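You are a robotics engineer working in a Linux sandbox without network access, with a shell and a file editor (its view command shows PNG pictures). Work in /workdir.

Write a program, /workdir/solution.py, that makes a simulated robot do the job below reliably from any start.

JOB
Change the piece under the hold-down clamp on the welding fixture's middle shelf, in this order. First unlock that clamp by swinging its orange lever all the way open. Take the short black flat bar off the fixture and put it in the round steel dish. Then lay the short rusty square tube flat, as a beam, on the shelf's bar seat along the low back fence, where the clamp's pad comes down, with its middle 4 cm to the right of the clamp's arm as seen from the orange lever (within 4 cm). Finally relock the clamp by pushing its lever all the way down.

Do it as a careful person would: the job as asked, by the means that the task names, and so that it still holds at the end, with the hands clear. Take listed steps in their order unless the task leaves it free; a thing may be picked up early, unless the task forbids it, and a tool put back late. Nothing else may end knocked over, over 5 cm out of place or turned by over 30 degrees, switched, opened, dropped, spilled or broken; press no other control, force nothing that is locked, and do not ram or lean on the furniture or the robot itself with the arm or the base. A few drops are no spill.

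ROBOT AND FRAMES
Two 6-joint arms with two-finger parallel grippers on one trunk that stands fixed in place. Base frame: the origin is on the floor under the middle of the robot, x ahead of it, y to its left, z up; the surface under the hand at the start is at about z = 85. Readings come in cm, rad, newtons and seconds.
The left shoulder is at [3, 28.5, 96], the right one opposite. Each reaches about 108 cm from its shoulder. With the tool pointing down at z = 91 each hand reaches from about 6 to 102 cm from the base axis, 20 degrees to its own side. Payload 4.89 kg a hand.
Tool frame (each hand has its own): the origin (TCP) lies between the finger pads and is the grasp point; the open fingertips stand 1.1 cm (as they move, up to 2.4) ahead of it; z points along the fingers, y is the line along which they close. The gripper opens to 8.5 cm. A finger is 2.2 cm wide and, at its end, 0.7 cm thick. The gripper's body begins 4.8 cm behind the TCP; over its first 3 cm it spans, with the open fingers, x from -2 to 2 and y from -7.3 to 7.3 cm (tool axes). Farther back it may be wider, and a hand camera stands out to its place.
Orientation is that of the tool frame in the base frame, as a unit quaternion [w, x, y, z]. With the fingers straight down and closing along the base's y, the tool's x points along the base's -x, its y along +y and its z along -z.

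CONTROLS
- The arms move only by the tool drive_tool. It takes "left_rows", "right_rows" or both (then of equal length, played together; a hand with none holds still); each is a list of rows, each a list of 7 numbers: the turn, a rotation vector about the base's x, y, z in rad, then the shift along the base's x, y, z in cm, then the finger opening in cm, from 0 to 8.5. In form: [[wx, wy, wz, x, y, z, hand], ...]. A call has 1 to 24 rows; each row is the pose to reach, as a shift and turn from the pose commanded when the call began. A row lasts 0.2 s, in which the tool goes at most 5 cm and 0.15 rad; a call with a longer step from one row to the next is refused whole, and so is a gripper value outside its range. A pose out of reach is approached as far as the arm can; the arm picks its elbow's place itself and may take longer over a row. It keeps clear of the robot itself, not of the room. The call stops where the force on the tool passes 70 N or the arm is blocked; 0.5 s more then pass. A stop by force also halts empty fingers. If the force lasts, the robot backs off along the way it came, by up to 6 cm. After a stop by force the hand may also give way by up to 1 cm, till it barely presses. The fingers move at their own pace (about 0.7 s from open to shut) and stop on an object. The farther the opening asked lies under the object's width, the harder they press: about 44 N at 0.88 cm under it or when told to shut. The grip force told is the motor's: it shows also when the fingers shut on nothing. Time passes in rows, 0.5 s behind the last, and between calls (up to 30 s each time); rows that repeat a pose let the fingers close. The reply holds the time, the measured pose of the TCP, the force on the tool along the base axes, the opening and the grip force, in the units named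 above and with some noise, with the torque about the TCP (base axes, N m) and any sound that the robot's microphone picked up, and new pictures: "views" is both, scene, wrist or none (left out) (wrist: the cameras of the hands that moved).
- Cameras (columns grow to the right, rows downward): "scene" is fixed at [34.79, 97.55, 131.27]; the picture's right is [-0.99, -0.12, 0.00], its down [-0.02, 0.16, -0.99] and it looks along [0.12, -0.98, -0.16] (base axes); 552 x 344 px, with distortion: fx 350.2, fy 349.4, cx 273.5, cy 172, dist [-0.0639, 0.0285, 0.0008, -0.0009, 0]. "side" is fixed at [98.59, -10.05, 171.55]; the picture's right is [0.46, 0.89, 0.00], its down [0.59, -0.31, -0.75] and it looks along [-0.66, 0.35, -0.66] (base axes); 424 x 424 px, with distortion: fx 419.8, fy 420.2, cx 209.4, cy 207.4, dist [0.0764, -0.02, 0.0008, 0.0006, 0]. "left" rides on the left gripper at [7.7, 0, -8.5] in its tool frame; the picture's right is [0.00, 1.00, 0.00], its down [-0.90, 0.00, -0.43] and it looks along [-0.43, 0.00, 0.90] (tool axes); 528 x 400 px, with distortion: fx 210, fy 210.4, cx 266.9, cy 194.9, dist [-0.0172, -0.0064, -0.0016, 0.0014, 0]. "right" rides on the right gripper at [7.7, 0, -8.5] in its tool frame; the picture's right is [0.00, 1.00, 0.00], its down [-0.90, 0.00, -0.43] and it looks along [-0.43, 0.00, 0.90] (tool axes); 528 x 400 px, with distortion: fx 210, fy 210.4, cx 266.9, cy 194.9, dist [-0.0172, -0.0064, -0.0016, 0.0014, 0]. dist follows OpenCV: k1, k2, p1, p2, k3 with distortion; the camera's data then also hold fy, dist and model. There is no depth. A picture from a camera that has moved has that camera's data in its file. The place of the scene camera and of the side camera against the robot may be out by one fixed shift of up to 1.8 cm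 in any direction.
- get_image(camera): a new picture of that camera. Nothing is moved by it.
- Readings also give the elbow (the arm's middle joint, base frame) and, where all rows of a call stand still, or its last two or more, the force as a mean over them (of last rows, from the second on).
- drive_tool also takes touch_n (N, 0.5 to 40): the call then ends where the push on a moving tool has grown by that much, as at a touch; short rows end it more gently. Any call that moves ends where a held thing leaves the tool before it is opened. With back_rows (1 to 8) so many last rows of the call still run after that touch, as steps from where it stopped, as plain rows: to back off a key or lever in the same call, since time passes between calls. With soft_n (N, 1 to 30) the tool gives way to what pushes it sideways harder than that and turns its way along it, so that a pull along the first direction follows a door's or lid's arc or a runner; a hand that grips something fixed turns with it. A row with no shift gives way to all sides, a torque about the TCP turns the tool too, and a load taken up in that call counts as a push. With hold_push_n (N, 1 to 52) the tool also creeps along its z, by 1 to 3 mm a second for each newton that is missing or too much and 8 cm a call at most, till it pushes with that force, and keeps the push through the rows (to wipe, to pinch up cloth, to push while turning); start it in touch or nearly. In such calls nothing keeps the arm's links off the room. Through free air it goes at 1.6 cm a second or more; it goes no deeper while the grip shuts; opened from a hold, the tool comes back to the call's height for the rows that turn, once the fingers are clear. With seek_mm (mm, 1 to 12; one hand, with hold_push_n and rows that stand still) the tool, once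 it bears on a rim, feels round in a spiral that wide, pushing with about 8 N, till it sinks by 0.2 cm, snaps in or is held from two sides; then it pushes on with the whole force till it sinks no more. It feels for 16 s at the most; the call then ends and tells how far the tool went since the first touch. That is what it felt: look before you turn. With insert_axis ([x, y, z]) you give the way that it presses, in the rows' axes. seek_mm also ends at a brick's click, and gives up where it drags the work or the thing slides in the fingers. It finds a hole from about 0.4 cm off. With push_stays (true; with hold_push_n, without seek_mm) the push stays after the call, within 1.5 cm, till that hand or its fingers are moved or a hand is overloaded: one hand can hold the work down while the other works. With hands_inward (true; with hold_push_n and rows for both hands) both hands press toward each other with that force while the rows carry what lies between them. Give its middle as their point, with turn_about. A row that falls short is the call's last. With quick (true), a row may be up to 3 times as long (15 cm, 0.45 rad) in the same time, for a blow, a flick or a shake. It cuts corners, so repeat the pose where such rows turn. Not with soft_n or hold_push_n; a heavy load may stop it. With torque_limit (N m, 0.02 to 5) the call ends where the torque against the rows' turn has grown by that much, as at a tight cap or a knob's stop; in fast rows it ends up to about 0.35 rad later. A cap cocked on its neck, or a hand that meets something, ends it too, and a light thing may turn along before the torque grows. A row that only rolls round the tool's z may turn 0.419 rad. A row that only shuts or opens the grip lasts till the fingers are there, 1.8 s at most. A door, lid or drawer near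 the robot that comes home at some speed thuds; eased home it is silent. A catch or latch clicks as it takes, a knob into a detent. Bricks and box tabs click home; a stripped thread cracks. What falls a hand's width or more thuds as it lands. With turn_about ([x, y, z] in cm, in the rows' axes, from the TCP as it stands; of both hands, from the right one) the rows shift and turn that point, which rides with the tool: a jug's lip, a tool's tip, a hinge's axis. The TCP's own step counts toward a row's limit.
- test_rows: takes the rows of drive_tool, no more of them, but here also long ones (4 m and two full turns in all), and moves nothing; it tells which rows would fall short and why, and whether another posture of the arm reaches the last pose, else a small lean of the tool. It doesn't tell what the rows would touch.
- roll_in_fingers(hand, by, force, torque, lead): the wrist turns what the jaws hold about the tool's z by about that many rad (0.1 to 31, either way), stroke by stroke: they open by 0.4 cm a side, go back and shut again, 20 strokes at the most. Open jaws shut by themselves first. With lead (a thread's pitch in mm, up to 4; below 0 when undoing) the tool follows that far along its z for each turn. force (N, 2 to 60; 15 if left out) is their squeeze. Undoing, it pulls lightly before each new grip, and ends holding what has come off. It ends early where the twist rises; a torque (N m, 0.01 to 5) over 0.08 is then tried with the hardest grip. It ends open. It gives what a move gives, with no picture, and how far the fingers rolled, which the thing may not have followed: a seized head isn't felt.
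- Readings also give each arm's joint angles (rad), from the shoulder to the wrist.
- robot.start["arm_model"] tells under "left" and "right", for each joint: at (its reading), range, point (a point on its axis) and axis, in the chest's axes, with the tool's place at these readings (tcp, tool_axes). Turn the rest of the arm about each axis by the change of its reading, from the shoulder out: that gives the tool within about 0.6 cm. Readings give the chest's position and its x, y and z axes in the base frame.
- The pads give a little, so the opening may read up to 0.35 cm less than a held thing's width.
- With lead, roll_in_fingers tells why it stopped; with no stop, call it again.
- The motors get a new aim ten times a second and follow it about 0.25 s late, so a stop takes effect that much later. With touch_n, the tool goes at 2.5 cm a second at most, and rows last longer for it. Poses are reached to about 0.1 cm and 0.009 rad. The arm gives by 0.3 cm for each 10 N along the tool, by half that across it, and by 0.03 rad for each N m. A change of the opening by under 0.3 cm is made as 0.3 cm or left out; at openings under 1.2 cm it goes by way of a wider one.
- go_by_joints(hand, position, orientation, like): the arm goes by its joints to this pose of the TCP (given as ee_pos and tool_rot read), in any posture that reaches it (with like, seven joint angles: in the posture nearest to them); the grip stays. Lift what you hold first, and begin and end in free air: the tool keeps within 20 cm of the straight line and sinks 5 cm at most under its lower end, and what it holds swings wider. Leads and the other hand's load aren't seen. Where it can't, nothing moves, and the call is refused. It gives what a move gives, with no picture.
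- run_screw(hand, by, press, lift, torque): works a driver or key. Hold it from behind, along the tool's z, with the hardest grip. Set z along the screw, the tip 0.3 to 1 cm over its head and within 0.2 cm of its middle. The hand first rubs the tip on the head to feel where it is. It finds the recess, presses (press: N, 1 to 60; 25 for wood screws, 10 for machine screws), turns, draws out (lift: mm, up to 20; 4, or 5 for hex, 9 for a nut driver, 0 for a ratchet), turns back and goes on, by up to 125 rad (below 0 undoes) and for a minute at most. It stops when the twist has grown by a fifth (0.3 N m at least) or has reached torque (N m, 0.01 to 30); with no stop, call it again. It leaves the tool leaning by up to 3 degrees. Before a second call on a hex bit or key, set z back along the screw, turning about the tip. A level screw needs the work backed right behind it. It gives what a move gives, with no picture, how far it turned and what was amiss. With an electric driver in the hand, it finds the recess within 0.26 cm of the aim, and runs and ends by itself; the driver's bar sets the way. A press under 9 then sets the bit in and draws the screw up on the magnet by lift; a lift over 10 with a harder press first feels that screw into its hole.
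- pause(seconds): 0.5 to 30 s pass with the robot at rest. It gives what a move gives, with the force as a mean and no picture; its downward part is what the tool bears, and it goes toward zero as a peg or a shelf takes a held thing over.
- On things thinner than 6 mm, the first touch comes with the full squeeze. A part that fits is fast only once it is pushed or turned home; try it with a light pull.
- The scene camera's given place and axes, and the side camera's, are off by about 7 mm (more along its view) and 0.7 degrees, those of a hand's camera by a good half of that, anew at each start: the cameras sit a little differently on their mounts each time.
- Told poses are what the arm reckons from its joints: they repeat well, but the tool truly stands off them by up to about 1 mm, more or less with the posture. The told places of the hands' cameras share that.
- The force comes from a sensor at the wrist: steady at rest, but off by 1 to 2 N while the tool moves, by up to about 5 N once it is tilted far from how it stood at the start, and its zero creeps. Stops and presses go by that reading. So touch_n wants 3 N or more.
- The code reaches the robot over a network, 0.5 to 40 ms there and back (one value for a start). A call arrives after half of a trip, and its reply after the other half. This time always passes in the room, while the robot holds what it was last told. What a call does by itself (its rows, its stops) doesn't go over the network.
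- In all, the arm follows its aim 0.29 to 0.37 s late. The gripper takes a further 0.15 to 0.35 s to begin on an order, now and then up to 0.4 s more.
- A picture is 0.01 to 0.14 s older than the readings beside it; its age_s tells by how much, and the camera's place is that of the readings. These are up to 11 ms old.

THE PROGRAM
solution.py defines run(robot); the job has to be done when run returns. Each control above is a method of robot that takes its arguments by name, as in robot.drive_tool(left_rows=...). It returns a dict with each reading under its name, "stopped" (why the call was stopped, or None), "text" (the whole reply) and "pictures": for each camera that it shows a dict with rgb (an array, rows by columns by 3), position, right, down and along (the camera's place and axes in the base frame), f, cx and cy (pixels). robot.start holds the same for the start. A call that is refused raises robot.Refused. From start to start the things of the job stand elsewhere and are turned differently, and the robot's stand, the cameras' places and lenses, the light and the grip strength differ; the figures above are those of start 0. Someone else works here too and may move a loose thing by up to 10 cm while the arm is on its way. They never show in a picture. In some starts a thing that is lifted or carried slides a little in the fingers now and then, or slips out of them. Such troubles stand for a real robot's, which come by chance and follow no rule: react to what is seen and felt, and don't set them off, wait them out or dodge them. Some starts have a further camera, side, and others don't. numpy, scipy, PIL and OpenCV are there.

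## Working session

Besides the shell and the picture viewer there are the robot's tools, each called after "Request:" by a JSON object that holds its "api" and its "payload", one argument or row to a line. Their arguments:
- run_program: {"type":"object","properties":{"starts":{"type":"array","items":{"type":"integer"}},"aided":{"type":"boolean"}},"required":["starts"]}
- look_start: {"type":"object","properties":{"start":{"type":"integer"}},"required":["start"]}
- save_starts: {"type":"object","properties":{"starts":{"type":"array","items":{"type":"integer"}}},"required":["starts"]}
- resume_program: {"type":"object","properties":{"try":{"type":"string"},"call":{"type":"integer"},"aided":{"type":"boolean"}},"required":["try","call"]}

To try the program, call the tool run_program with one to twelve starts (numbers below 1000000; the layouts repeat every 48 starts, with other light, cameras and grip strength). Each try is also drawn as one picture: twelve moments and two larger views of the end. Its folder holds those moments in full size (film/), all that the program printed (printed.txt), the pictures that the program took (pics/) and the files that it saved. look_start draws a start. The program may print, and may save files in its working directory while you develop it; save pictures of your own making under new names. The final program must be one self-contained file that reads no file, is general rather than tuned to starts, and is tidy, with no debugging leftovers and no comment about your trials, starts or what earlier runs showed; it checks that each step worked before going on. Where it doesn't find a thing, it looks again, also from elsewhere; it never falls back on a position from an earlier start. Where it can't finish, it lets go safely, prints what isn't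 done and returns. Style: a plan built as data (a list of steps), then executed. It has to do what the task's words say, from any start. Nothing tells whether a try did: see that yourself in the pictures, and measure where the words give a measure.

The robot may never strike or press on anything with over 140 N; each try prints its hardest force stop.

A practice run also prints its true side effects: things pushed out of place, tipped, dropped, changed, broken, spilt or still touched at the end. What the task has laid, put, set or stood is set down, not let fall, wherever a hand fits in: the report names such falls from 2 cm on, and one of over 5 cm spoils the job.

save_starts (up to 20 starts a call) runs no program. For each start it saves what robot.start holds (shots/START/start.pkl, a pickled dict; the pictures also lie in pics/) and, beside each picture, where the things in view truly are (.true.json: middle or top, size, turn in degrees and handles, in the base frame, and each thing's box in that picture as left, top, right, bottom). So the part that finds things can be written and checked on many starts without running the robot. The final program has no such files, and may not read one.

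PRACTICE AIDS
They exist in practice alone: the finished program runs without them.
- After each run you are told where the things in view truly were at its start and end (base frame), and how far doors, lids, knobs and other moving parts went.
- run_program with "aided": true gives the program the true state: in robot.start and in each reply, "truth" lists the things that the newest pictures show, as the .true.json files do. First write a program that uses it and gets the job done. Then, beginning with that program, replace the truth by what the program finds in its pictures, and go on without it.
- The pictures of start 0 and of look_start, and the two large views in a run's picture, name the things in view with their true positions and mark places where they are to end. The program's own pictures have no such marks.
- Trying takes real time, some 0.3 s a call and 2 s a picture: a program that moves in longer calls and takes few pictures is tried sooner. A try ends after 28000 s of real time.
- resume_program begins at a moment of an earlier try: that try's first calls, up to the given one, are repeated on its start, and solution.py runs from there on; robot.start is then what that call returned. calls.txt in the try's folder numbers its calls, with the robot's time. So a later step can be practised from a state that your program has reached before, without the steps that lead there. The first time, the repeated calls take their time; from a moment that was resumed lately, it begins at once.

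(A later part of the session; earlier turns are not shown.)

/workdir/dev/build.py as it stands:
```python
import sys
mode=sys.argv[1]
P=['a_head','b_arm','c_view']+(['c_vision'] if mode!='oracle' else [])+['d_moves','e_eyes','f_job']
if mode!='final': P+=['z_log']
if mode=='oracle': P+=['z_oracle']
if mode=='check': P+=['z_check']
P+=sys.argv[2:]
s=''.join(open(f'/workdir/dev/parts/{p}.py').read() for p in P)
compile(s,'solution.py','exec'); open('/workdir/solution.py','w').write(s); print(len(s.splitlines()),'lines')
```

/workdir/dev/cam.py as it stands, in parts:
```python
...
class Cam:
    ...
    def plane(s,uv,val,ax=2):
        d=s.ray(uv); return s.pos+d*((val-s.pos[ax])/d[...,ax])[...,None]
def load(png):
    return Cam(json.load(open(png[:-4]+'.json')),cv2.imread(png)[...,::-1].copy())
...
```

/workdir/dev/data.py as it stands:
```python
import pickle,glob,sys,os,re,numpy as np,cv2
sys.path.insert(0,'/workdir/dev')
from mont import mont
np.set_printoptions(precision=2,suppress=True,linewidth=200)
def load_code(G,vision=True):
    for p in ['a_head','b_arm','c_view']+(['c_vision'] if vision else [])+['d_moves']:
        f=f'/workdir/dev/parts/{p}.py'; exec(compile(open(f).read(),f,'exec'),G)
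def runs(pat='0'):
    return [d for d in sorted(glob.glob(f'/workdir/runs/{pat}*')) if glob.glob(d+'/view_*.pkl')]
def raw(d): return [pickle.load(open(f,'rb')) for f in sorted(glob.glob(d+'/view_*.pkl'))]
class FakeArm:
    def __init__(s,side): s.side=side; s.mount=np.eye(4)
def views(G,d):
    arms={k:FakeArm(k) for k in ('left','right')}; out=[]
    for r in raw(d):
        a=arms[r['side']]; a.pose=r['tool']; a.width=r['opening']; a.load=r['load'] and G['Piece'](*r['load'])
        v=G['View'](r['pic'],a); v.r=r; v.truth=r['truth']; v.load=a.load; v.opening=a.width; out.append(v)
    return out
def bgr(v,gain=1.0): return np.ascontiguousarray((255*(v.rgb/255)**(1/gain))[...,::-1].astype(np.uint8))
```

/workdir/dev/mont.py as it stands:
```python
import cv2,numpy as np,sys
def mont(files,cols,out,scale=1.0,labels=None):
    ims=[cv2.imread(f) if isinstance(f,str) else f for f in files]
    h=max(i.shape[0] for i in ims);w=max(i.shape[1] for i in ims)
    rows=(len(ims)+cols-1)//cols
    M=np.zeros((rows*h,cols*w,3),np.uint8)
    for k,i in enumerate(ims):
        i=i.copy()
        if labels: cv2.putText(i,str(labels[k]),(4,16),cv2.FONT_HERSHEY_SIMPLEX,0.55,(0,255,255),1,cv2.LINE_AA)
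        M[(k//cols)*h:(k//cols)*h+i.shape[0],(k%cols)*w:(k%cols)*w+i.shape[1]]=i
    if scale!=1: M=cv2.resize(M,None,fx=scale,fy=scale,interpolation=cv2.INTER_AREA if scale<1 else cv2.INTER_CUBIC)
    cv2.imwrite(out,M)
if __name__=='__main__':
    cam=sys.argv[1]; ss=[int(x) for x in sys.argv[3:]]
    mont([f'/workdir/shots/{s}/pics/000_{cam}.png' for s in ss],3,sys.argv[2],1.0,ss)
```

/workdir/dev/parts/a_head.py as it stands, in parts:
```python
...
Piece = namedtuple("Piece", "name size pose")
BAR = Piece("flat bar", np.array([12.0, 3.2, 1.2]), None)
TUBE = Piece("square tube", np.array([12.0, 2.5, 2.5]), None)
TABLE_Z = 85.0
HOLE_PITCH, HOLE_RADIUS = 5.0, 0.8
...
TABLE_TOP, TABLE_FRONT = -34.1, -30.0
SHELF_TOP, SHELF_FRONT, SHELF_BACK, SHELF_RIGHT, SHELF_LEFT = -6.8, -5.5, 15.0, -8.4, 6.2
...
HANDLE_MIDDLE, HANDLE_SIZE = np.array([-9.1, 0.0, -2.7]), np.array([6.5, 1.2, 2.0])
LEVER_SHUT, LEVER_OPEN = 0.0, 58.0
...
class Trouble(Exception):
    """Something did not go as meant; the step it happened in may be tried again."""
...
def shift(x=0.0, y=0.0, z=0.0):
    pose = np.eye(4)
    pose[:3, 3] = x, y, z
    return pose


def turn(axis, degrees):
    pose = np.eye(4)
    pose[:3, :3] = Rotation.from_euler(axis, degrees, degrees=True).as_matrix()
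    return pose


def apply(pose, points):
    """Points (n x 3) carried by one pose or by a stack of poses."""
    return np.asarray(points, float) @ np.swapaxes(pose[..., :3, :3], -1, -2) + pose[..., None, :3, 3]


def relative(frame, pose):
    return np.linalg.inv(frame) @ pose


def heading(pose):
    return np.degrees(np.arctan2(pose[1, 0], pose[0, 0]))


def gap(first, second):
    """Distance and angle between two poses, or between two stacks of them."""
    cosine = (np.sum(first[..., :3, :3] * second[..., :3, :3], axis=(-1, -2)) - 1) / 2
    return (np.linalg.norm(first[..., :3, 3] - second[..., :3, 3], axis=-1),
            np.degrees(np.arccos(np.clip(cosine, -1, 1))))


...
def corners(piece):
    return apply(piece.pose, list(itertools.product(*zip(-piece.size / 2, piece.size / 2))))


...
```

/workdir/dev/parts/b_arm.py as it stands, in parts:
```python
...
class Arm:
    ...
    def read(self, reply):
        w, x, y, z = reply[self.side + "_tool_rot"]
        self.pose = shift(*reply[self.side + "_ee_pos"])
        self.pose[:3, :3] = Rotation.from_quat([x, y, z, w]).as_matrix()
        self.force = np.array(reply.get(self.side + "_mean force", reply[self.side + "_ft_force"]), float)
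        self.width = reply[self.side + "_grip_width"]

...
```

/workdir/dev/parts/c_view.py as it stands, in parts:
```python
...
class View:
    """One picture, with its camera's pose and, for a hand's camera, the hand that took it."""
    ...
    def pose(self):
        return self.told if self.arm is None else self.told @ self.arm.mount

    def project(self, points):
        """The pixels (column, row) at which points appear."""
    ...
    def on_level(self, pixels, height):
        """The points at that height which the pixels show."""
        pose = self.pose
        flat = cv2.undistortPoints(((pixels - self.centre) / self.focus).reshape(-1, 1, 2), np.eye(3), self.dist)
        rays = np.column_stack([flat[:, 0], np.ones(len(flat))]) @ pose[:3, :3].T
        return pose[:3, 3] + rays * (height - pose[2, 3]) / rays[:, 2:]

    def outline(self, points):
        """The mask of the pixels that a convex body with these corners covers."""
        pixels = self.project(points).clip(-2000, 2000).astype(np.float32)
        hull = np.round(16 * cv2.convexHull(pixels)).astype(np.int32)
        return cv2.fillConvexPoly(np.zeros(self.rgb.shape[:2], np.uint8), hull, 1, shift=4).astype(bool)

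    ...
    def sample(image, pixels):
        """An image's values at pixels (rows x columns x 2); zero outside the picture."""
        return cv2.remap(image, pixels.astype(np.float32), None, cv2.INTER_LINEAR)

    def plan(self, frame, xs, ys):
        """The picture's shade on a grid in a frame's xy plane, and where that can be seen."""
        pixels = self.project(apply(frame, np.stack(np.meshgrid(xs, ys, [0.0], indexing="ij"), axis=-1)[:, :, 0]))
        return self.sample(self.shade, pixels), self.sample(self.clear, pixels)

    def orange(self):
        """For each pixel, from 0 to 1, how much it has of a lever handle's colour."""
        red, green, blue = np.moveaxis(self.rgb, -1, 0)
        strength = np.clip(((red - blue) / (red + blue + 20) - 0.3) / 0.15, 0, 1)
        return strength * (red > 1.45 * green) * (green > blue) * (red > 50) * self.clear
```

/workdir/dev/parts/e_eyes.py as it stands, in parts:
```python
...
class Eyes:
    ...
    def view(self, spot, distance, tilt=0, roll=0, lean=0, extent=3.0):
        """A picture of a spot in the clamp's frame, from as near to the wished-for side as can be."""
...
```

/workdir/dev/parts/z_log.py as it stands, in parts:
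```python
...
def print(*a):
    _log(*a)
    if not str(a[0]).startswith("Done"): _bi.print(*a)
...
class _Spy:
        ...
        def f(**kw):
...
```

```bash
cd /workdir; cat > dev/parts/c_vision.py <<'E'


# ------------------------------------------------------------------ finding the fixture

Blob = namedtuple("Blob", "view pixel match")


def handle_outline(view, clamp, angle=LEVER_SHUT):
    """The pixels that the orange handle covers; its edges are well rounded."""
    half = HANDLE_SIZE / 2
    points = [sign * (half - 0.4 * (1 - face)) for face in np.eye(3) for sign in itertools.product((-1, 1), repeat=3)]
    return view.outline(apply(clamp @ turn("y", angle) @ shift(*HANDLE_MIDDLE), points))


def overlap(first, second):
    return np.count_nonzero(first & second) / max(np.count_nonzero(first | second), 1)


def clamp_behind(view, pixel):
    """The clamp's frame if its shut handle is what shows at that pixel."""
    point = view.on_level(pixel[None], TABLE_Z - TABLE_TOP + HANDLE_MIDDLE[2])[0]
    return shift(*point - HANDLE_MIDDLE)


def handle_blobs(view):
    """The orange patches in a picture that have the shape of the shut handle."""
    labels, _ = ndimage.label(view.orange())
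    blobs = []
    for label in np.flatnonzero(np.bincount(labels.ravel()) > 20)[1:]:
        patch = labels == label
        pixel = np.argwhere(patch).mean(axis=0)[::-1]
        blobs.append(Blob(view, pixel, overlap(patch, handle_outline(view, clamp_behind(view, pixel)))))
    return [blob for blob in blobs if blob.match > 0.45]


def spot_clamp(views):
    """The clamp's frame, roughly, from where at least two pictures show its handle; or None."""
    blobs = [blob for view in views for blob in handle_blobs(view)]

    def errors(clamp, group):
        middle = apply(clamp, [HANDLE_MIDDLE])[0]
        return np.array([(blob.view.project(middle) - blob.pixel) / blob.view.focus for blob in group])

    guesses = [clamp_behind(blob.view, blob.pixel) for blob in blobs]
    groups = [[blob for blob, error in zip(blobs, errors(guess, blobs)) if np.hypot(*error) < 0.06] for guess in guesses]
    best = max(range(len(groups)), key=lambda index: sum(blob.match for blob in groups[index]), default=None)
    if best is None or len(groups[best]) < 2:
        return None
    fit = least_squares(lambda place: errors(shift(*place) @ guesses[best], groups[best]).ravel(), [0.0, 0.0])
    return shift(*fit.x) @ guesses[best]
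E
python - <<'E'
p='/workdir/dev/parts/c_view.py'; s=open(p).read()
a=s.index("    def orange(self):")
s=s[:a]+'''    def orange(self):
        """The mask of the pixels that have a lever handle's colour."""
        red, green, blue = np.moveaxis(self.rgb, -1, 0)
        return (red > 2 * blue + 15) & (red > 1.5 * green) & (green > blue) & (red > 85) & (self.clear > 0)
'''
open(p,'w').write(s)
E
cat > dev/t2.py <<'E'
import sys,json; sys.path.insert(0,'/workdir/dev')
from data import *
load_code(globals())
for s in list(range(52))+[96,97]:
    st=pickle.load(open(f'shots/{s}/start.pkl','rb'))
    V=[];piv=None
    for cam,p in st['pictures'].items():
        T=json.load(open(f'shots/{s}/pics/000_{cam}.true.json'))
        T=T if isinstance(T,list) else T.get('things',T)
        for t in T:
            if t['name']=='middle clamp lever': piv=np.array(t['pivot'])
        a=None
        if cam in('left','right'):
            a=FakeArm(cam); w,x,y,z=st[cam+'_tool_rot']; a.pose=shift(*st[cam+'_ee_pos']); a.pose[:3,:3]=Rotation.from_quat([x,y,z,w]).as_matrix(); a.width=8.5
        v=View(p,a); v.name=cam; V.append(v)
    c=spot_clamp(V)
    print(s,piv[:2],None if c is None else c[:2,3]-piv[:2],' '.join(f"{v.name[:2]}:"+','.join(f"{b.match:.2f}"+('' if np.hypot(*(v.project(piv+HANDLE_MIDDLE)-b.pixel))<12 else '!') for b in handle_blobs(v)) for v in V))
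E
python dev/t2.py
```

```text
0 [54.9 18.8] [-0.14 -0.  ] sc:0.60 ri:0.91 le:0.71 si:0.70
1 [54.9 13.8] [-0.35 -0.34] sc:0.65 ri:0.91 le:0.84 si:0.72
2 [64.9 23.8] [ 0.51 -0.11] sc:0.58 ri:0.93 le:0.77 si:0.63
3 [84.9 13.8] [-1.02  0.28] sc:0.49!,0.46!,0.86 ri: le:0.69 si:0.60!,0.83
4 [54.9 23.8] [-0.08  0.03] sc:0.47!,0.66 ri:0.90 le:0.92 si:0.66
5 [74.9 13.8] [-0.26  0.05] sc:0.72 ri: le:0.81 si:0.57!,0.50!,0.93
6 [79.9 18.8] [ 0.06 -0.36] sc:0.52!,0.70 ri: le:0.85 si:0.85
7 [54.9 23.8] [-0.25 -0.42] sc:0.64 ri:0.93 le:0.79 si:0.52
8 [49.9 23.8] [-0.52 -0.11] sc:0.70 ri:0.93 le:0.75 si:0.65
9 [59.9 18.8] [-0.02  0.02] sc:0.70,0.57!,0.78! ri:0.92 le: si:0.64
10 [49.9 18.8] [-0.07  0.32] sc:0.72!,0.50 ri:0.92 le:0.89 si:0.47
11 [69.9 18.8] [-0.09  0.82] sc:0.56 ri: le:0.86 si:0.47!,0.51!,0.72
12 [69.9 18.8] [ 1.16 -0.02] sc:0.67 ri: le:0.90 si:0.91
13 [69.9  8.8] [-0.59 -0.35] sc:0.51 ri: le:0.80 si:0.58!,0.72
14 [54.9 13.8] [0.04 0.35] sc:0.68 ri:0.90 le:0.83 si:0.51!,0.92
15 [69.9 18.8] [ 0.36 -0.61] sc:0.73 ri: le:0.80 si:0.63
16 [54.9 23.8] [-0.43 -0.29] sc:0.75 ri:0.93 le:0.80 si:0.50
17 [49.9 23.8] [-0.01  0.36] sc:0.45!,0.61! ri:0.91 le:0.84 si:0.55!
18 [79.9 28.8] [-0.6   0.46] sc:0.74 ri: le:0.86 si:0.85
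19 [59.9 28.8] [-0.45 -0.18] sc:0.88 ri:0.94 le:0.83 si:0.75
20 [54.9 13.8] [0.1  0.29] sc:0.61 ri:0.90 le:0.79 si:0.46!,0.58!,0.68
21 [49.9 18.8] [ 0.25 -0.07] sc:0.60 ri:0.90 le:0.77 si:0.66
22 [69.9 18.8] [-0.46 -0.24] sc:0.66 ri: le:0.96 si:0.47!,0.66
23 [64.9 23.8] [-0.17 -0.18] sc:0.68,0.63! ri:0.92 le:0.91 si:0.52!,0.60
24 [49.9 18.8] [-0.16 -0.03] sc:0.65 ri:0.90 le:0.87 si:0.50!,0.81
25 [54.9 23.8] [0.18 0.1 ] sc:0.50 ri:0.93 le:0.86 si:0.63!,0.85
26 [54.9 23.8] [-0.42  0.11] sc:0.45!,0.75 ri:0.89 le:0.88 si:0.78
27 [49.9 18.8] [-0.21 -0.09] sc:0.71 ri:0.93 le:0.86 si:0.79
28 [79.9 18.8] [0.91 0.19] sc:0.76 ri: le:0.88 si:0.83
29 [64.9 13.8] [ 0.08 -0.27] sc:0.59 ri:0.88 le:0.76 si:0.47!,0.89
30 [49.9 18.8] [ 0.18 -0.35] sc:0.46 ri:0.91 le:0.83 si:0.91
31 [54.9 23.8] [ 0.2  -0.52] sc:0.58 ri:0.91 le:0.74 si:
32 [49.9 18.8] [-0.24  0.13] sc:0.80,0.47! ri:0.92 le:0.92 si:0.84
33 [54.9 18.8] [-0.32 -0.42] sc:0.64 ri:0.93 le:0.56 si:0.87
34 [49.9 18.8] [-0.2  -0.33] sc:0.47!,0.76 ri:0.90 le:0.92 si:0.54
35 [59.9 18.8] [-0.41  0.02] sc:0.59 ri:0.91 le:0.70 si:0.65
36 [54.9 13.8] [-0.14 -0.16] sc:0.72 ri:0.93 le:0.76 si:0.57!,0.82
37 [49.9  8.8] [-0.26 -0.11] sc: ri:0.91 le:0.91 si:0.85
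38 [54.9 18.8] [0.26 0.75] sc:0.78 ri:0.90 le:0.56! si:0.48!,0.71!,0.68
39 [49.9 18.8] [0.05 0.11] sc:0.59,0.48! ri:0.91 le:0.92 si:0.67!,0.70
40 [84.9 13.8] [ 0.28 -0.01] sc:0.83 ri: le:0.66 si:0.47!,0.72
41 [54.9 23.8] [ 0.08 -0.32] sc:0.52 ri:0.92 le:0.84 si:0.46!,0.75
42 [54.9 23.8] [-0.24  0.27] sc:0.71 ri:0.92 le:0.79 si:0.50!,0.80
43 [69.9 18.8] [-0.3   0.01] sc:0.66 ri: le:0.84 si:0.96
44 [54.9 13.8] [-0.37 -0.1 ] sc: ri:0.92 le:0.71 si:0.62
45 [49.9 18.8] [0.17 0.13] sc:0.52!,0.67 ri:0.90 le:0.79 si:0.70
46 [79.9 18.8] [ 1.05 -0.99] sc:0.70 ri: le:0.88 si:0.88
47 [49.9 18.8] [-0.33  0.5 ] sc:0.66 ri:0.92 le:0.81 si:0.58!,0.79
48 [54.9 18.8] [-0.85 -0.29] sc:0.56,0.59! ri:0.91 le:0.56! si:0.80
49 [54.9 13.8] [-0.27 -0.18] sc:0.47 ri:0.92 le:0.93 si:0.81
50 [64.9 23.8] [0.07 0.15] sc:0.91 ri:0.93 le:0.84 si:0.78
51 [84.9 13.8] [ 0.46 -0.01] sc:0.68 ri: le:0.81 si:0.55!,0.94
96 [54.9 18.8] [-0.51 -0.34] sc:0.53!,0.57 ri:0.92 le:0.55 si:0.50!,0.48!,0.52!,0.85
97 [54.9 13.8] [-0.6   0.42] sc:0.65 ri:0.93 le:0.93 si:0.83
```

```bash
cd /workdir; python - <<'E'
p='/workdir/dev/parts/c_vision.py'; s=open(p).read()
s=s.replace('''    best = max(range(len(groups)), key=lambda index: sum(blob.match for blob in groups[index]), default=None)
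    if best is None or len(groups[best]) < 2:
        return None
''','''    support = [sum(blob.match for blob in group) for group in groups]
    if max(support, default=0) < 1.45:
        return None
    best = np.argmax(support)
''')
s+='''

def table_holes(view, clamp):
    """The pixels of the middles of the holes in the table's free front part."""
    step = 0.125
    xs, ys = np.arange(TABLE_FRONT + 0.5, -0.5, step), np.arange(-55, 45, step)
    table = clamp @ shift(z=TABLE_TOP)
    shade, seen = view.plan(table, xs, ys)
    along_x, along_y = np.gradient(shade.mean(axis=-1), step)
    lines = (along_x + 1j * along_y) ** 2 / (along_x ** 2 + along_y ** 2 + 0.3 ** 2)    # which way edges run
    offsets = np.add.outer(np.arange(-10, 11), 1j * np.arange(-10, 11)) * step
    ring = np.exp(2j * np.angle(offsets) - ((np.abs(offsets) - HOLE_RADIUS) / 0.15) ** 2)
    ring /= np.abs(ring).sum()
    roundness = cv2.filter2D(lines.real, -1, ring.real) + cv2.filter2D(lines.imag, -1, ring.imag)
    roundness *= ndimage.minimum_filter(seen, 21) > 0.99
    peaks = np.argwhere((roundness > 0.35) & (roundness == ndimage.maximum_filter(roundness, 21)))
    rows, columns = np.clip(peaks, 1, np.array(roundness.shape) - 2).T

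    def summit(down, right):
        before, after = roundness[rows - down, columns - right], roundness[rows + down, columns + right]
        return step * (after - before) / (4 * roundness[rows, columns] - 2 * before - 2 * after + 1e-6)

    return view.project(apply(table, np.column_stack([xs[rows] + summit(1, 0), ys[columns] + summit(0, 1), 0 * rows])))


def calibrate(views, clamp):
    """Corrects the mounts of the hands' cameras until the table's holes show on a true grid.

    Returns the clamp's frame, turned square to that grid.
    """
    arms = list({view.arm.side: view.arm for view in views}.values())
    holes = [table_holes(view, clamp) for view in views]
    points = np.vstack([view.on_level(pixels, TABLE_Z) for view, pixels in zip(views, holes) if len(pixels)] + [np.empty((0, 3))])
    if len(points) < 60:
        raise Trouble("too few of the table's holes can be seen")

    def phases(yaw):
        return np.exp(2j * np.pi * apply(turn("z", -yaw), points)[:, :2] / HOLE_PITCH).mean(axis=0)

    yaw = max(np.arange(-20, 20.1, 0.25), key=lambda yaw: np.abs(phases(yaw)).sum())
    grid = turn("z", yaw) @ shift(*np.angle(phases(yaw)) * HOLE_PITCH / (2 * np.pi), TABLE_Z)
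    nodes = np.round(apply(np.linalg.inv(grid), points) / HOLE_PITCH) * HOLE_PITCH
    nodes = np.split(nodes, np.cumsum([len(pixels) for pixels in holes])[:-1])

    def errors(values):
        for arm, change in zip(arms, values[3:].reshape(-1, 6)):
            arm.mount = shift(*change[:3]) @ turn("xyz", change[3:])
        frame = grid @ shift(*values[:2]) @ turn("z", values[2])
        return np.concatenate([(view.project(apply(frame, spots)) - pixels).ravel()
                               for view, spots, pixels in zip(views, nodes, holes)] + [0.3 * values[3:]])

    fit = least_squares(errors, np.zeros(3 + 6 * len(arms)), loss="cauchy", f_scale=0.4)
    DEBUG.update(fit=fit, holes=holes, grid=grid @ shift(*fit.x[:2]) @ turn("z", fit.x[2]))
    if np.median(np.abs(errors(fit.x))) > 0.6:
        raise Trouble("the table's holes do not show on a grid")
    return shift(*clamp[:3, 3]) @ turn("z", yaw + fit.x[2])
DEBUG = {}
'''
open(p,'w').write(s)
E
cat >> dev/data.py <<'E'
def pivot(V):
    for v in V:
        if 'middle clamp lever' in v.r['known']: return np.array(v.r['known']['middle clamp lever']['pivot'])
E
cat > dev/t3.py <<'E'
import sys,json,time; sys.path.insert(0,'/workdir/dev')
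from data import *
load_code(globals())
for d in runs():
    V=views(globals(),d); c=shift(*pivot(V)+[.5,-.5,0]); t=time.time()
    c2=calibrate(V[:5],c); f=DEBUG['fit']; n=sum(map(len,DEBUG['holes']))
    ctr=DEBUG['grid']@shift(*np.round(relative(DEBUG['grid'],c@shift(-15,-10,0))[:2,3]/5)*5)
    print(d[14:],[len(h) for h in DEBUG['holes']],'med %.2f'%np.median(np.abs(f.fun[:2*n])),'yaw %.2f'%heading(c2),'node',(ctr[:2,3]-pivot(V)[:2]),f.x[3:9],f.x[9:],'%.1f'%(time.time()-t))
E
export OMP_NUM_THREADS=1 OPENBLAS_NUM_THREADS=1; python dev/t3.py
```

```text
008_start0 [107, 105, 83, 104, 68] med 0.15 yaw 0.03 node [-12.41 -11.27] [ 0.2   0.45 -0.43 -0.34  0.29 -0.4 ] [-0.26  0.03  0.42  0.49  0.42  0.  ] 0.4
008_start3 [88, 91, 75, 98, 64] med 0.14 yaw 0.10 node [-12.55 -11.37] [-0.19 -0.25  0.49 -0.41 -0.35 -0.33] [-0.24 -0.31  0.63 -0.42 -0.22  0.05] 0.5
010_start0 [107, 105, 84, 102, 67] med 0.15 yaw 0.08 node [-12.45 -11.28] [ 0.15  0.41 -0.45 -0.33  0.34 -0.45] [-0.29  0.01  0.41  0.49  0.44 -0.05] 0.5
010_start3 [89, 91, 77, 97, 64] med 0.14 yaw 0.12 node [-12.56 -11.36] [-0.19 -0.25  0.49 -0.38 -0.35 -0.34] [-0.25 -0.32  0.63 -0.42 -0.21  0.04] 0.2
011_start13 [97, 100, 76, 102, 94] med 0.14 yaw 0.13 node [-12.54 -11.29] [ 0.38  0.26  0.53 -0.12  0.14  0.4 ] [ 0.2   0.4  -0.68  0.1   0.18 -0.19] 0.6
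011_start3 [89, 91, 75, 98, 63] med 0.14 yaw 0.10 node [-12.56 -11.36] [-0.2  -0.27  0.49 -0.41 -0.34 -0.31] [-0.23 -0.32  0.63 -0.42 -0.22  0.06] 0.3
011_start32 [105, 108, 81, 104, 63] med 0.15 yaw -0.12 node [-12.4  -11.23] [ 0.55  0.23 -0.16 -0.16 -0.22  0.4 ] [ 0.08  0.4   0.95  0.08  0.16 -0.19] 0.3
011_start47 [112, 109, 86, 102, 64] med 0.14 yaw -0.10 node [-12.45 -11.27] [ 0.1  -0.02 -0.28 -0.24 -0.14  0.06] [-0.41  0.43  0.28  0.35 -0.15  0.31] 0.3
012_start11 [102, 99, 83, 100, 64] med 0.15 yaw 0.18 node [-12.44 -11.34] [-0.53  0.06 -0.18  0.09  0.02 -0.12] [-0.03  0.23  0.58 -0.13  0.47 -0.49] 0.6
012_start13 [97, 100, 77, 101, 95] med 0.14 yaw 0.12 node [-12.52 -11.29] [ 0.41  0.26  0.54 -0.12  0.13  0.39] [ 0.21  0.41 -0.68  0.1   0.18 -0.19] 0.6
012_start29 [105, 109, 76, 100, 64] med 0.16 yaw 0.17 node [-12.3  -11.32] [ 0.35  0.09  1.15 -0.05  0.1   0.24] [-0.22  0.59 -0.27  0.24  0.37 -0.01] 0.6
012_start3 [88, 91, 78, 97, 64] med 0.14 yaw 0.11 node [-12.57 -11.37] [-0.21 -0.26  0.48 -0.39 -0.34 -0.33] [-0.25 -0.33  0.63 -0.42 -0.21  0.05] 0.3
012_start47 [112, 109, 85, 103, 64] med 0.14 yaw -0.02 node [-12.48 -11.27] [ 0.07  0.01 -0.28 -0.18 -0.1  -0.01] [-0.42  0.42  0.28  0.35 -0.12  0.23] 0.6
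012_start5 [92, 100, 82, 101, 63] med 0.17 yaw 0.01 node [-12.47 -11.4 ] [-0.18  0.17  0.21 -0.11 -0.03 -0.25] [ 0.34 -0.04  0.53 -0.17 -0.47  0.21] 0.6
014_start13 [97, 100, 78, 101, 65] med 0.14 yaw 0.18 node [-12.51 -11.34] [ 0.32  0.34  0.54 -0.06  0.16  0.37] [ 0.12  0.43 -0.67  0.09  0.22 -0.23] 0.6
014_start18 [92, 101, 80, 100, 61] med 0.13 yaw 0.08 node [-12.48 -11.32] [-0.22  0.13  0.5  -0.07 -0.27  0.09] [ 0.09 -0.27  0.8   0.21 -0.34  0.21] 0.6
014_start3 [89, 91, 77, 97, 65] med 0.14 yaw 0.12 node [-12.55 -11.37] [-0.2  -0.24  0.48 -0.38 -0.34 -0.32] [-0.25 -0.32  0.64 -0.41 -0.21  0.04] 0.3
014_start5 [92, 100, 82, 100, 62] med 0.16 yaw 0.04 node [-12.48 -11.4 ] [-0.14  0.18  0.19 -0.08 -0.04 -0.28] [ 0.31 -0.04  0.53 -0.17 -0.45  0.18] 0.3
```

```bash
cd /workdir; cat >> dev/parts/c_vision.py <<'E'


# ------------------------------------------------------------------ fitting shapes to edges

FAINT_EDGE = 0.04       # a slope of a picture's shade, per pixel, that counts as half an edge
GRID_STEP = 0.25


def stretches(*points):
    """A line through points, cut into stretches (n x 2 x 3) about 3 cm long."""
    cuts = [np.linspace(a, b, max(round(np.linalg.norm(np.subtract(b, a)) / 3), 1) + 1) for a, b in zip(points, points[1:])]
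    return np.array([line[index:index + 2] for line in cuts for index in range(len(line) - 1)])


def edge_strength(view, poses, lines):
    """For each pose and stretch: how clearly an edge runs there, from 0 to 1, and its length in sight."""
    ends = view.project(apply(poses, lines.reshape(-1, 3))).astype(np.float32).reshape(-1, 2, 2)
    run = ends[:, 1:] - ends[:, :1]
    pixels = ends[:, :1] + np.linspace(0.08, 0.92, 8, dtype=np.float32)[:, None] * run
    length = np.linalg.norm(run, axis=-1, keepdims=True)
    slopes, seen = view.sample(view.slopes, pixels), view.sample(view.clear, pixels)
    across = (slopes[..., :3] * run[..., 1:] - slopes[..., 3:] * run[..., :1]) / (length + 1e-3)
    across *= (seen / (np.linalg.norm(slopes, axis=-1) + FAINT_EDGE))[..., None]
    strength = np.linalg.norm(across.sum(axis=1), axis=-1) / (seen.sum(axis=1) + 1e-3)
    return strength.reshape(len(poses), -1), (seen.mean(axis=1) * np.minimum(length.ravel() / 10, 1)).reshape(len(poses), -1)


def match(views, poses, lines, weigh=None):
    """For each pose, from 0 to 1, how well a shape's edges are borne out by the pictures."""
    total, count = 0.0, 1.0
    for view in views:
        strength, weight = edge_strength(view, poses, lines)
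        if weigh is not None:
            weight = weight * weigh(apply(np.linalg.inv(poses), view.pose[None, :3, 3])[:, 0])
        total, count = total + (strength * weight).sum(axis=1), count + weight.sum(axis=1)
    return total / count


def climb(score, pose, spread, frame=None):
    """The best-scoring pose near a given one, and its score.

    spread tells how far to look along and round the axes of frame (the base's, at the pose).
    """
    random = np.random.default_rng(0)
    frame = shift(*pose[:3, 3]) if frame is None else frame
    for scale in 0.75 ** np.arange(12):
        steps = np.vstack([np.zeros(6), random.normal(size=(120, 6)) * spread * scale])
        nudges = np.tile(np.eye(4), (len(steps), 1, 1))
        nudges[:, :3, :3], nudges[:, :3, 3] = Rotation.from_rotvec(steps[:, 3:], degrees=True).as_matrix(), steps[:, :3]
        poses = frame @ nudges @ relative(frame, pose)
        scores = score(poses)
        pose = poses[scores.argmax()]
    return pose, scores.max()


def box_score(views, size):
    """The function that scores poses of a box by those of its edges that face a camera."""
    lines, faces = [], []
    for axis, signs in itertools.product(range(3), itertools.product((-1, 1), repeat=2)):
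        middle = np.insert(signs, axis, 0) * size / 2
        for line in stretches(middle - np.eye(3)[axis] * size / 2, middle + np.eye(3)[axis] * size / 2):
            lines.append(line)
            faces.append(np.insert(signs, axis, 0))

    def weigh(cameras):
        facing = (cameras[:, None] * np.array(faces) > size / 2).sum(axis=-1)
        return np.array([0.0, 1.0, 0.5])[facing]

    return lambda poses: match(views, poses, np.array(lines), weigh)


def mean_at(image, offsets):
    """For each cell of a grid, the mean of the image at offsets (cm) from it."""
    cells = np.asarray(offsets)[:, :2] / GRID_STEP
    reach = int(np.abs(cells).max()) + 1
    kernel = np.histogram2d(*cells.T, bins=np.arange(-reach - 0.5, reach + 1))[0] / len(cells)
    return cv2.filter2D(image, -1, kernel, borderType=cv2.BORDER_CONSTANT)


def oblongs(views, frame, area, size, count):
    """Poses on a frame's xy plane, within an area, where an oblong of that size seems to show."""
    xs, ys = (np.arange(low - size[0] / 2, high + size[0] / 2, GRID_STEP) for low, high in np.reshape(area, (2, 2)))
    plans = [view.plan(frame, xs, ys) for view in views]
    slopes = np.concatenate([np.gradient(shade, axis=(0, 1)) * seen[..., None] for shade, seen in plans], axis=-1)
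    ...
E
echo
```

```text
(no output)
```

```bash
cd /workdir; python - <<'E'
p='/workdir/dev/parts/c_vision.py'; s=open(p).read()
s=s[:s.index("def mean_at(")].replace("GRID_STEP = 0.25\n","")
s+='''def lattice(frame, area, steps, yaws=(0,)):
    """Poses all over an area (x from, x to, y from, y to) of a frame's xy plane, one stack for each yaw."""
    low, high = np.reshape(area, (2, 2)).T
    reach = np.linalg.norm(high - low) / 2
    grid = np.stack(np.meshgrid(*(np.arange(-reach, reach, step) for step in steps), [0.0]), axis=-1).reshape(-1, 3)
    for yaw in yaws:
        points = apply(shift(*(low + high) / 2) @ turn("z", yaw), grid)
        points = points[((points[:, :2] > low) & (points[:, :2] < high)).all(axis=1)]
        poses = np.tile(frame @ turn("z", yaw), (len(points), 1, 1))
        poses[:, :3, 3] = apply(frame, points)
        yield poses


def best_apart(poses, scores, count):
    """The best-scoring poses, leaving out those close to a better one."""
    poses, chosen = poses[np.argsort(-scores)[:200 * count]], []
    while len(poses) and len(chosen) < count:
        chosen.append(poses[0])
        poses = poses[(gap(poses, poses[0])[0] > 1.0) | (np.abs(poses[:, :3, 0] @ poses[0, :3, 0]) < 0.985)]
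    return chosen


LEVEL = np.array([0.2, 0.2, 0, 0, 0, 2.0])      # the spread for a thing that lies on a known level


def find_box(views, size, floor, area):
    """The likeliest poses, with their scores, of a box that lies on an area of a frame's xy plane."""
    length, width, height = size
    sides = np.vstack([stretches((-4.5, y, height / 2), (4.5, y, height / 2)) for y in (-width / 2, width / 2)])
    stacks = list(lattice(floor @ shift(z=height / 2), area, (2.5, 0.3), range(0, 180, 4)))
    rough = best_apart(np.concatenate(stacks), np.concatenate([match(views, poses, sides) for poses in stacks]), 60)
    score = box_score(views, size)
    slid = np.array([pose @ shift(x) for pose in rough for x in np.arange(-4, 4.1, 0.25)])
    return [climb(score, pose, LEVEL) for pose in best_apart(slid, score(slid), 8)]
'''
open(p,'w').write(s)
E
cat >> dev/data.py <<'E'
def prepared(G,d):
    V=views(G,d); c=G['shift'](*pivot(V)); G['calibrate'](V[:5],c); return V,c
def true_pose(G,t): return G['shift'](*t['centre'])@G['turn']('z',t['yaw'])
def draw_box(G,im,v,size,pose,col):
    C=v.project(G['corners'](G['Piece']('',size,pose)))
    for i in range(8):
        for j in (1,2,4):
            if not i&j: cv2.line(im,tuple((C[i]*16).astype(int)),tuple((C[i+j]*16).astype(int)),col,1,cv2.LINE_AA,4)
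def perr(G,pose,t):
    T=true_pose(G,t); e=G['relative'](T,pose); return np.array([*e[:3,3],(G['heading'](e)+90)%180-90])
E
cat > dev/t4.py <<'E'
import sys,json,time; sys.path.insert(0,'/workdir/dev')
from data import *
G=globals(); load_code(G)
done=set()
for d in runs()[::-1]:
    if d.split('_')[-1] in done: continue
    done.add(d.split('_')[-1])
    V,c=prepared(G,d); t0=time.time()
    t=V[4].r['known']['rusty tube end']
    R=find_box(V[2:5],TUBE.size,c@shift(z=TABLE_TOP),(-30,0,-55,45)); R.sort(key=lambda r:-r[1])
    print(d[14:],'%.1fs'%(time.time()-t0),'tube',perr(G,R[0][0],t),'%.2f'%R[0][1],[(round(float(s),2),relative(c,p)[:2,3].round().tolist()) for p,s in R if gap(p,R[0][0])[0]>2][:2])
    t=V[6].r['known']['flat bar']
    R=find_box(V[5:7],BAR.size,c@shift(z=SHELF_TOP),(-5,12,-10,6)); R.sort(key=lambda r:-r[1])
    print('      bar',perr(G,R[0][0],t),'%.2f'%R[0][1],[(round(float(s),2),relative(c,p)[:2,3].round(1).tolist()) for p,s in R if gap(p,R[0][0])[0]>1][:2])
E
python dev/t4.py
```

```text
Traceback (most recent call last):
  File "/workdir/dev/t4.py", line 10, in <module>
    R=find_box(V[2:5],TUBE.size,c@shift(z=TABLE_TOP),(-30,0,-55,45)); R.sort(key=lambda r:-r[1])
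  File "/workdir/dev/parts/c_vision.py", line 212, in find_box
    return [climb(score, pose, LEVEL) for pose in best_apart(slid, score(slid), 8)]
                                                                   ~~~~~^^^^^^
  File "/workdir/dev/parts/c_vision.py", line 176, in <lambda>
    return lambda poses: match(views, poses, np.array(lines), weigh)
                         ~~~~~^^^^^^^^^^^^^^^^^^^^^^^^^^^^^^^^^^^^^^
  File "/workdir/dev/parts/c_vision.py", line 139, in match
    strength, weight = edge_strength(view, poses, lines)
                       ~~~~~~~~~~~~~^^^^^^^^^^^^^^^^^^^^
  File "/workdir/dev/parts/c_vision.py", line 128, in edge_strength
    slopes, seen = view.sample(view.slopes, pixels), view.sample(view.clear, pixels)
                   ~~~~~~~~~~~^^^^^^^^^^^^^^^^^^^^^
  File "/workdir/dev/parts/c_view.py", line 67, in sample
    return cv2.remap(image, pixels.astype(np.float32), None, cv2.INTER_LINEAR)
           ~~~~~~~~~^^^^^^^^^^^^^^^^^^^^^^^^^^^^^^^^^^^^^^^^^^^^^^^^^^^^^^^^^^
cv2.error: OpenCV(4.12.0) /io/opencv/modules/imgproc/src/imgwarp.cpp:1713: error: (-215:Assertion failed) dst.cols < SHRT_MAX && dst.rows < SHRT_MAX && src.cols < SHRT_MAX && src.rows < SHRT_MAX in function 'remap'
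```

```bash
cd /workdir; python - <<'E'
p='/workdir/dev/parts/c_vision.py'; s=open(p).read()
s=s.replace('''    total, count = 0.0, 1.0
    for view in views:
        strength, weight = edge''','''    if len(poses) > 800:
        return np.concatenate([match(views, part, lines, weigh) for part in np.array_split(poses, len(poses) // 400)])
    total, count = np.zeros(len(poses)), 1.0
    for view in views:
        strength, weight = edge''')
s=s.replace('''    stacks = list(lattice(floor @ shift(z=height / 2), area, (2.5, 0.3), range(0, 180, 4)))
    rough = best_apart(np.concatenate(stacks), np.concatenate([match(views, poses, sides) for poses in stacks]), 60)
''','''    poses = np.concatenate(list(lattice(floor @ shift(z=height / 2), area, (2.5, 0.3), range(0, 180, 4))))
    rough = best_apart(poses, match(views, poses, sides), 60)
''')
open(p,'w').write(s)
E
export OMP_NUM_THREADS=1 OPENBLAS_NUM_THREADS=1; python dev/t4.py
```

```text
014_start5 6.1s tube [-23.78  26.02  -0.05 -71.91] 0.48 [(0.48, [-2.0, -12.0]), (0.47, [-2.0, -16.0])]
      bar [-0.01  0.19 -0.    0.24] 0.64 [(0.58, [9.1, -5.2]), (0.57, [9.2, -2.8])]
014_start3 6.1s tube [-0.13  0.28 -0.05  0.41] 0.54 [(0.47, [-2.0, -12.0]), (0.47, [-2.0, -12.0])]
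      bar [-0.02  0.06 -0.    1.39] 0.60 [(0.52, [9.1, -5.7]), (0.5, [9.0, -8.0])]
014_start18 6.3s tube [-0.09  0.06 -0.05 -0.07] 0.57 [(0.5, [-2.0, -16.0]), (0.49, [-2.0, -12.0])]
      bar [-0.07  0.11 -0.    0.72] 0.65 [(0.57, [9.0, -5.4]), (0.57, [9.0, -5.4])]
014_start13 6.2s tube [-0.15 -0.02 -0.05  0.69] 0.65 [(0.52, [-2.0, -21.0]), (0.51, [-2.0, -26.0])]
      bar [-0.08  0.11 -0.    2.06] 0.65 [(0.6, [9.1, -5.3]), (0.6, [9.2, -5.2])]
012_start47 6.7s tube [ 0.07  0.32 -0.05  0.98] 0.57 [(0.49, [-2.0, -11.0]), (0.48, [-2.0, 14.0])]
      bar [-0.17  0.15 -0.    0.04] 0.65 [(0.61, [9.1, -4.8]), (0.59, [9.1, -5.2])]
012_start29 6.4s tube [ 0.03 -0.02 -0.05  0.76] 0.62 [(0.47, [-2.0, -21.0]), (0.47, [-2.0, -12.0])]
      bar [-0.09  0.28 -0.    0.38] 0.65 [(0.59, [9.3, -5.0]), (0.58, [9.3, -2.4])]
012_start11 6.2s tube [-0.01  0.01 -0.05  0.82] 0.60 [(0.48, [-2.0, -12.0]), (0.47, [-1.0, -2.0])]
      bar [-0.08  0.17 -0.    0.74] 0.62 [(0.58, [9.2, -5.1]), (0.58, [9.2, -5.2])]
011_start32 6.3s tube [-0.15 -0.05 -0.05  0.26] 0.58 [(0.48, [-2.0, -11.0]), (0.47, [-2.0, 14.0])]
      bar [-0.06  0.08 -0.   -1.32] 0.63 [(0.57, [9.0, -2.2]), (0.54, [9.0, -7.9])]
010_start0 6.2s tube [ 0.01 -0.06 -0.05  0.26] 0.59 [(0.49, [-2.0, -11.0]), (0.48, [-2.0, -13.0])]
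      bar [-0.11  0.15 -0.    1.7 ] 0.63 [(0.59, [9.1, -5.2]), (0.58, [9.1, -2.2])]
```

```bash
cd /workdir; cat > dev/t5.py <<'E'
import sys,json,time; sys.path.insert(0,'/workdir/dev')
from data import *
G=globals(); load_code(G)
def crop(v,size,pose,half=9,px=200,col=(0,255,0),draw=True):
    C=v.project(corners(Piece('',size,pose))); c=C.mean(0); r=max(np.abs(C-c).max()*1.35,25); k=px/(2*r)
    M=np.array([[k,0,px/2-k*c[0]],[0,k,px/2-k*c[1]]]); im=cv2.warpAffine(bgr(v,1.5),M,(px,px),flags=cv2.INTER_CUBIC)
    if draw:
        for p in C@M[:,:2].T+M[:,2]: cv2.circle(im,tuple((p*16).astype(int)),20,col,-1,cv2.LINE_AA,4)
    return im
if __name__=='__main__':
  done=set(); ims=[]
  for d in runs()[::-1]:
    if d.split('_')[-1] in done: continue
    done.add(d.split('_')[-1])
    V,c=prepared(G,d)
    t=V[4].r['known']['rusty tube end']
    ims+=[crop(v,TUBE.size,true_pose(G,t)) for v in V[2:5]]
    t=V[6].r['known']['flat bar']
    ims+=[crop(v,BAR.size,true_pose(G,t)) for v in V[5:8]]
    ims+=[crop(V[8],BAR.size,true_pose(G,V[8].r['known']['flat bar']))]
    if len(done)==6: break
  mont(ims,7,'dev/m1.png')
E
python dev/t5.py
```

```text
(no output)
```

View /workdir/dev/m1.png

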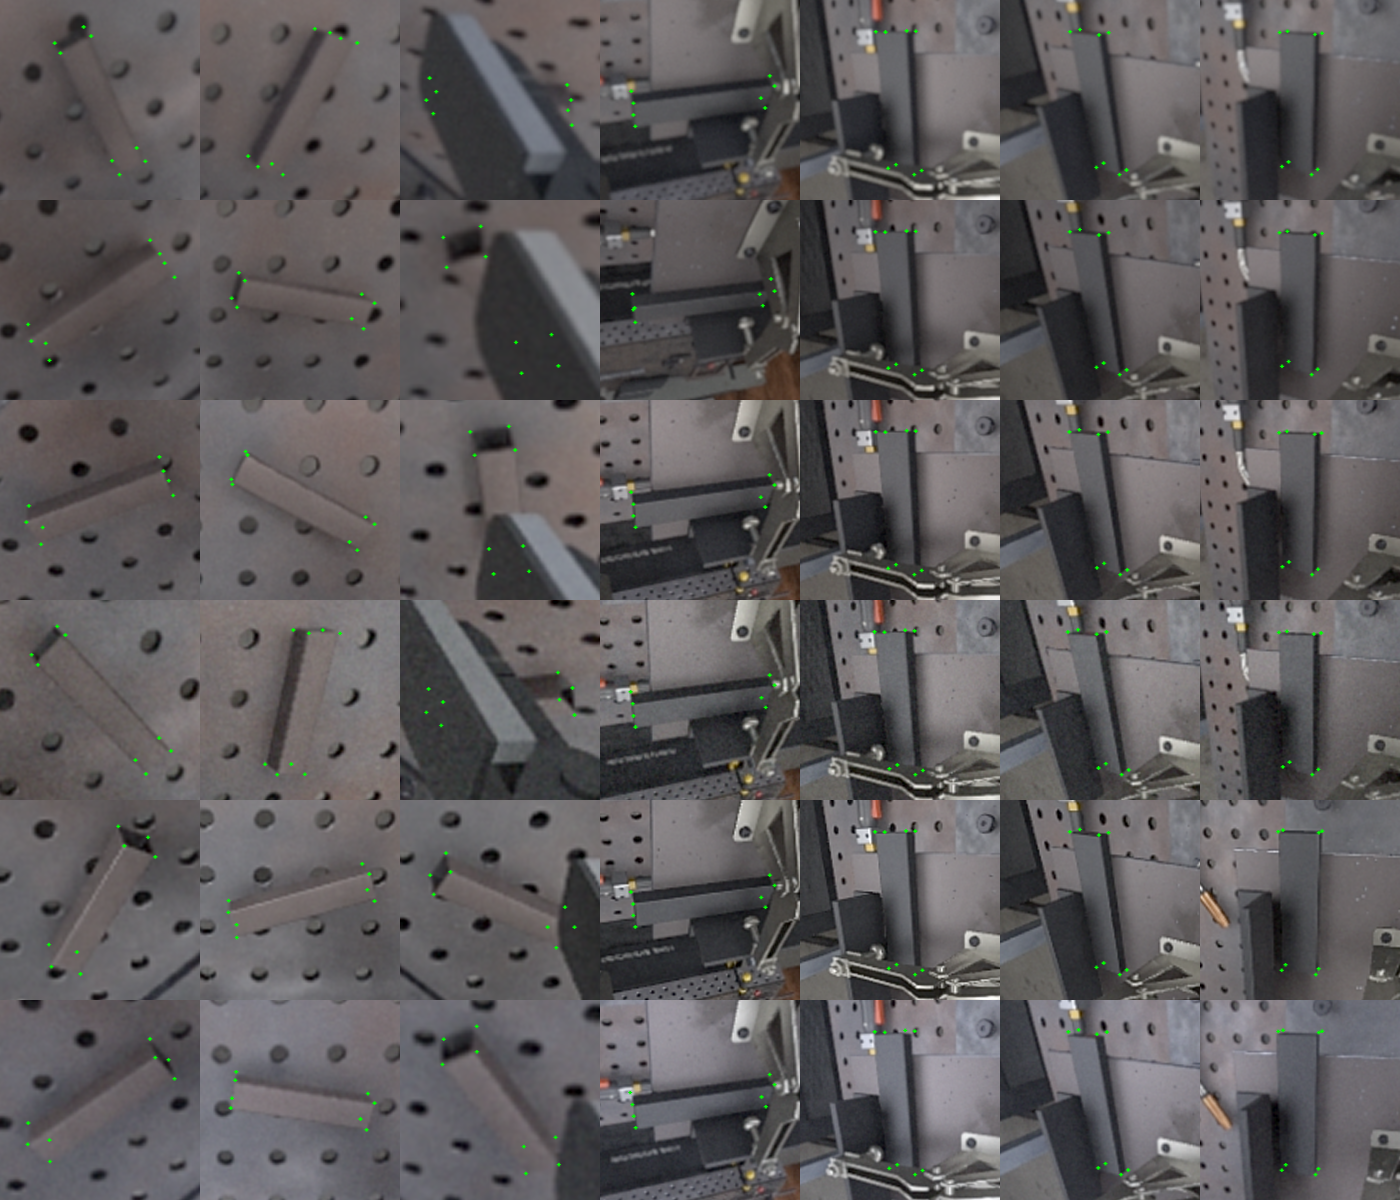

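```bash
cd /workdir; cat /tmp/m_any.txt | cut -c1-260 | grep -v '^ok' | head; grep -c '^ok' /tmp/m_any.txt; python dev/build.py oracle
```

```text
FAIL 2 2 px65,24 slip rusty tube end ['slip [  0. -14. -32.]'] ['1x the left arm was held up: left the tool.', '1x The square tube slipped out of the left hand.', '13x no hand can take the square tube where it lies.', '1x lay the tube on the bar seat; relock t
FAIL 5 2 px75,14 dish ['dish->[-16. -49.]'] [] clock 268.29999999999455 calls 120 cpu 13.0
FAIL 6 2 px80,19 slip flat bar ['slip [ -1. -17. -34.]'] ['1x the left arm was held up: left the tool.', '1x The flat bar slipped out of the left hand.', '12x no hand can take the flat bar where it lies.', '1x put the flat bar in the dish; lay the tube on the 
FAIL 18 2 px80,29 flat bar ['flat bar->[ 5.1 -1.5] 90'] ['1x put the flat bar in the dish; lay the tube on the bar seat; relock the middle clamp; take the hands away.'] clock 597.9999999999992 calls 214 cpu 49.2
FAIL 31 2 px55,24 slip flat bar ['slip [  4. -13. -32.]'] ['1x the left arm was held up: left the tool.', '1x The flat bar slipped out of the left hand.', '13x no hand can take the flat bar where it lies.', '1x put the flat bar in the dish; lay the tube on the
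FAIL 40 2 px85,14 dish ['dish->[-12. -38.]'] [] clock 272.5999999999942 calls 119 cpu 14.4
FAIL 41 2 px55,24 slip flat bar ['slip [  3. -16. -32.]'] ['1x the left arm was held up: left the tool.', '1x The flat bar slipped out of the left hand.', '13x no hand can take the flat bar where it lies.', '1x put the flat bar in the dish; lay the tube on the
FAIL 46 2 px80,19 slip flat bar ['slip [ -8. -30. -34.]'] ['1x the left arm was held up: left the tool.', '1x The flat bar slipped out of the left hand.', '12x no hand can take the flat bar where it lies.', '1x put the flat bar in the dish; lay the tube on the
40
1283 lines
```

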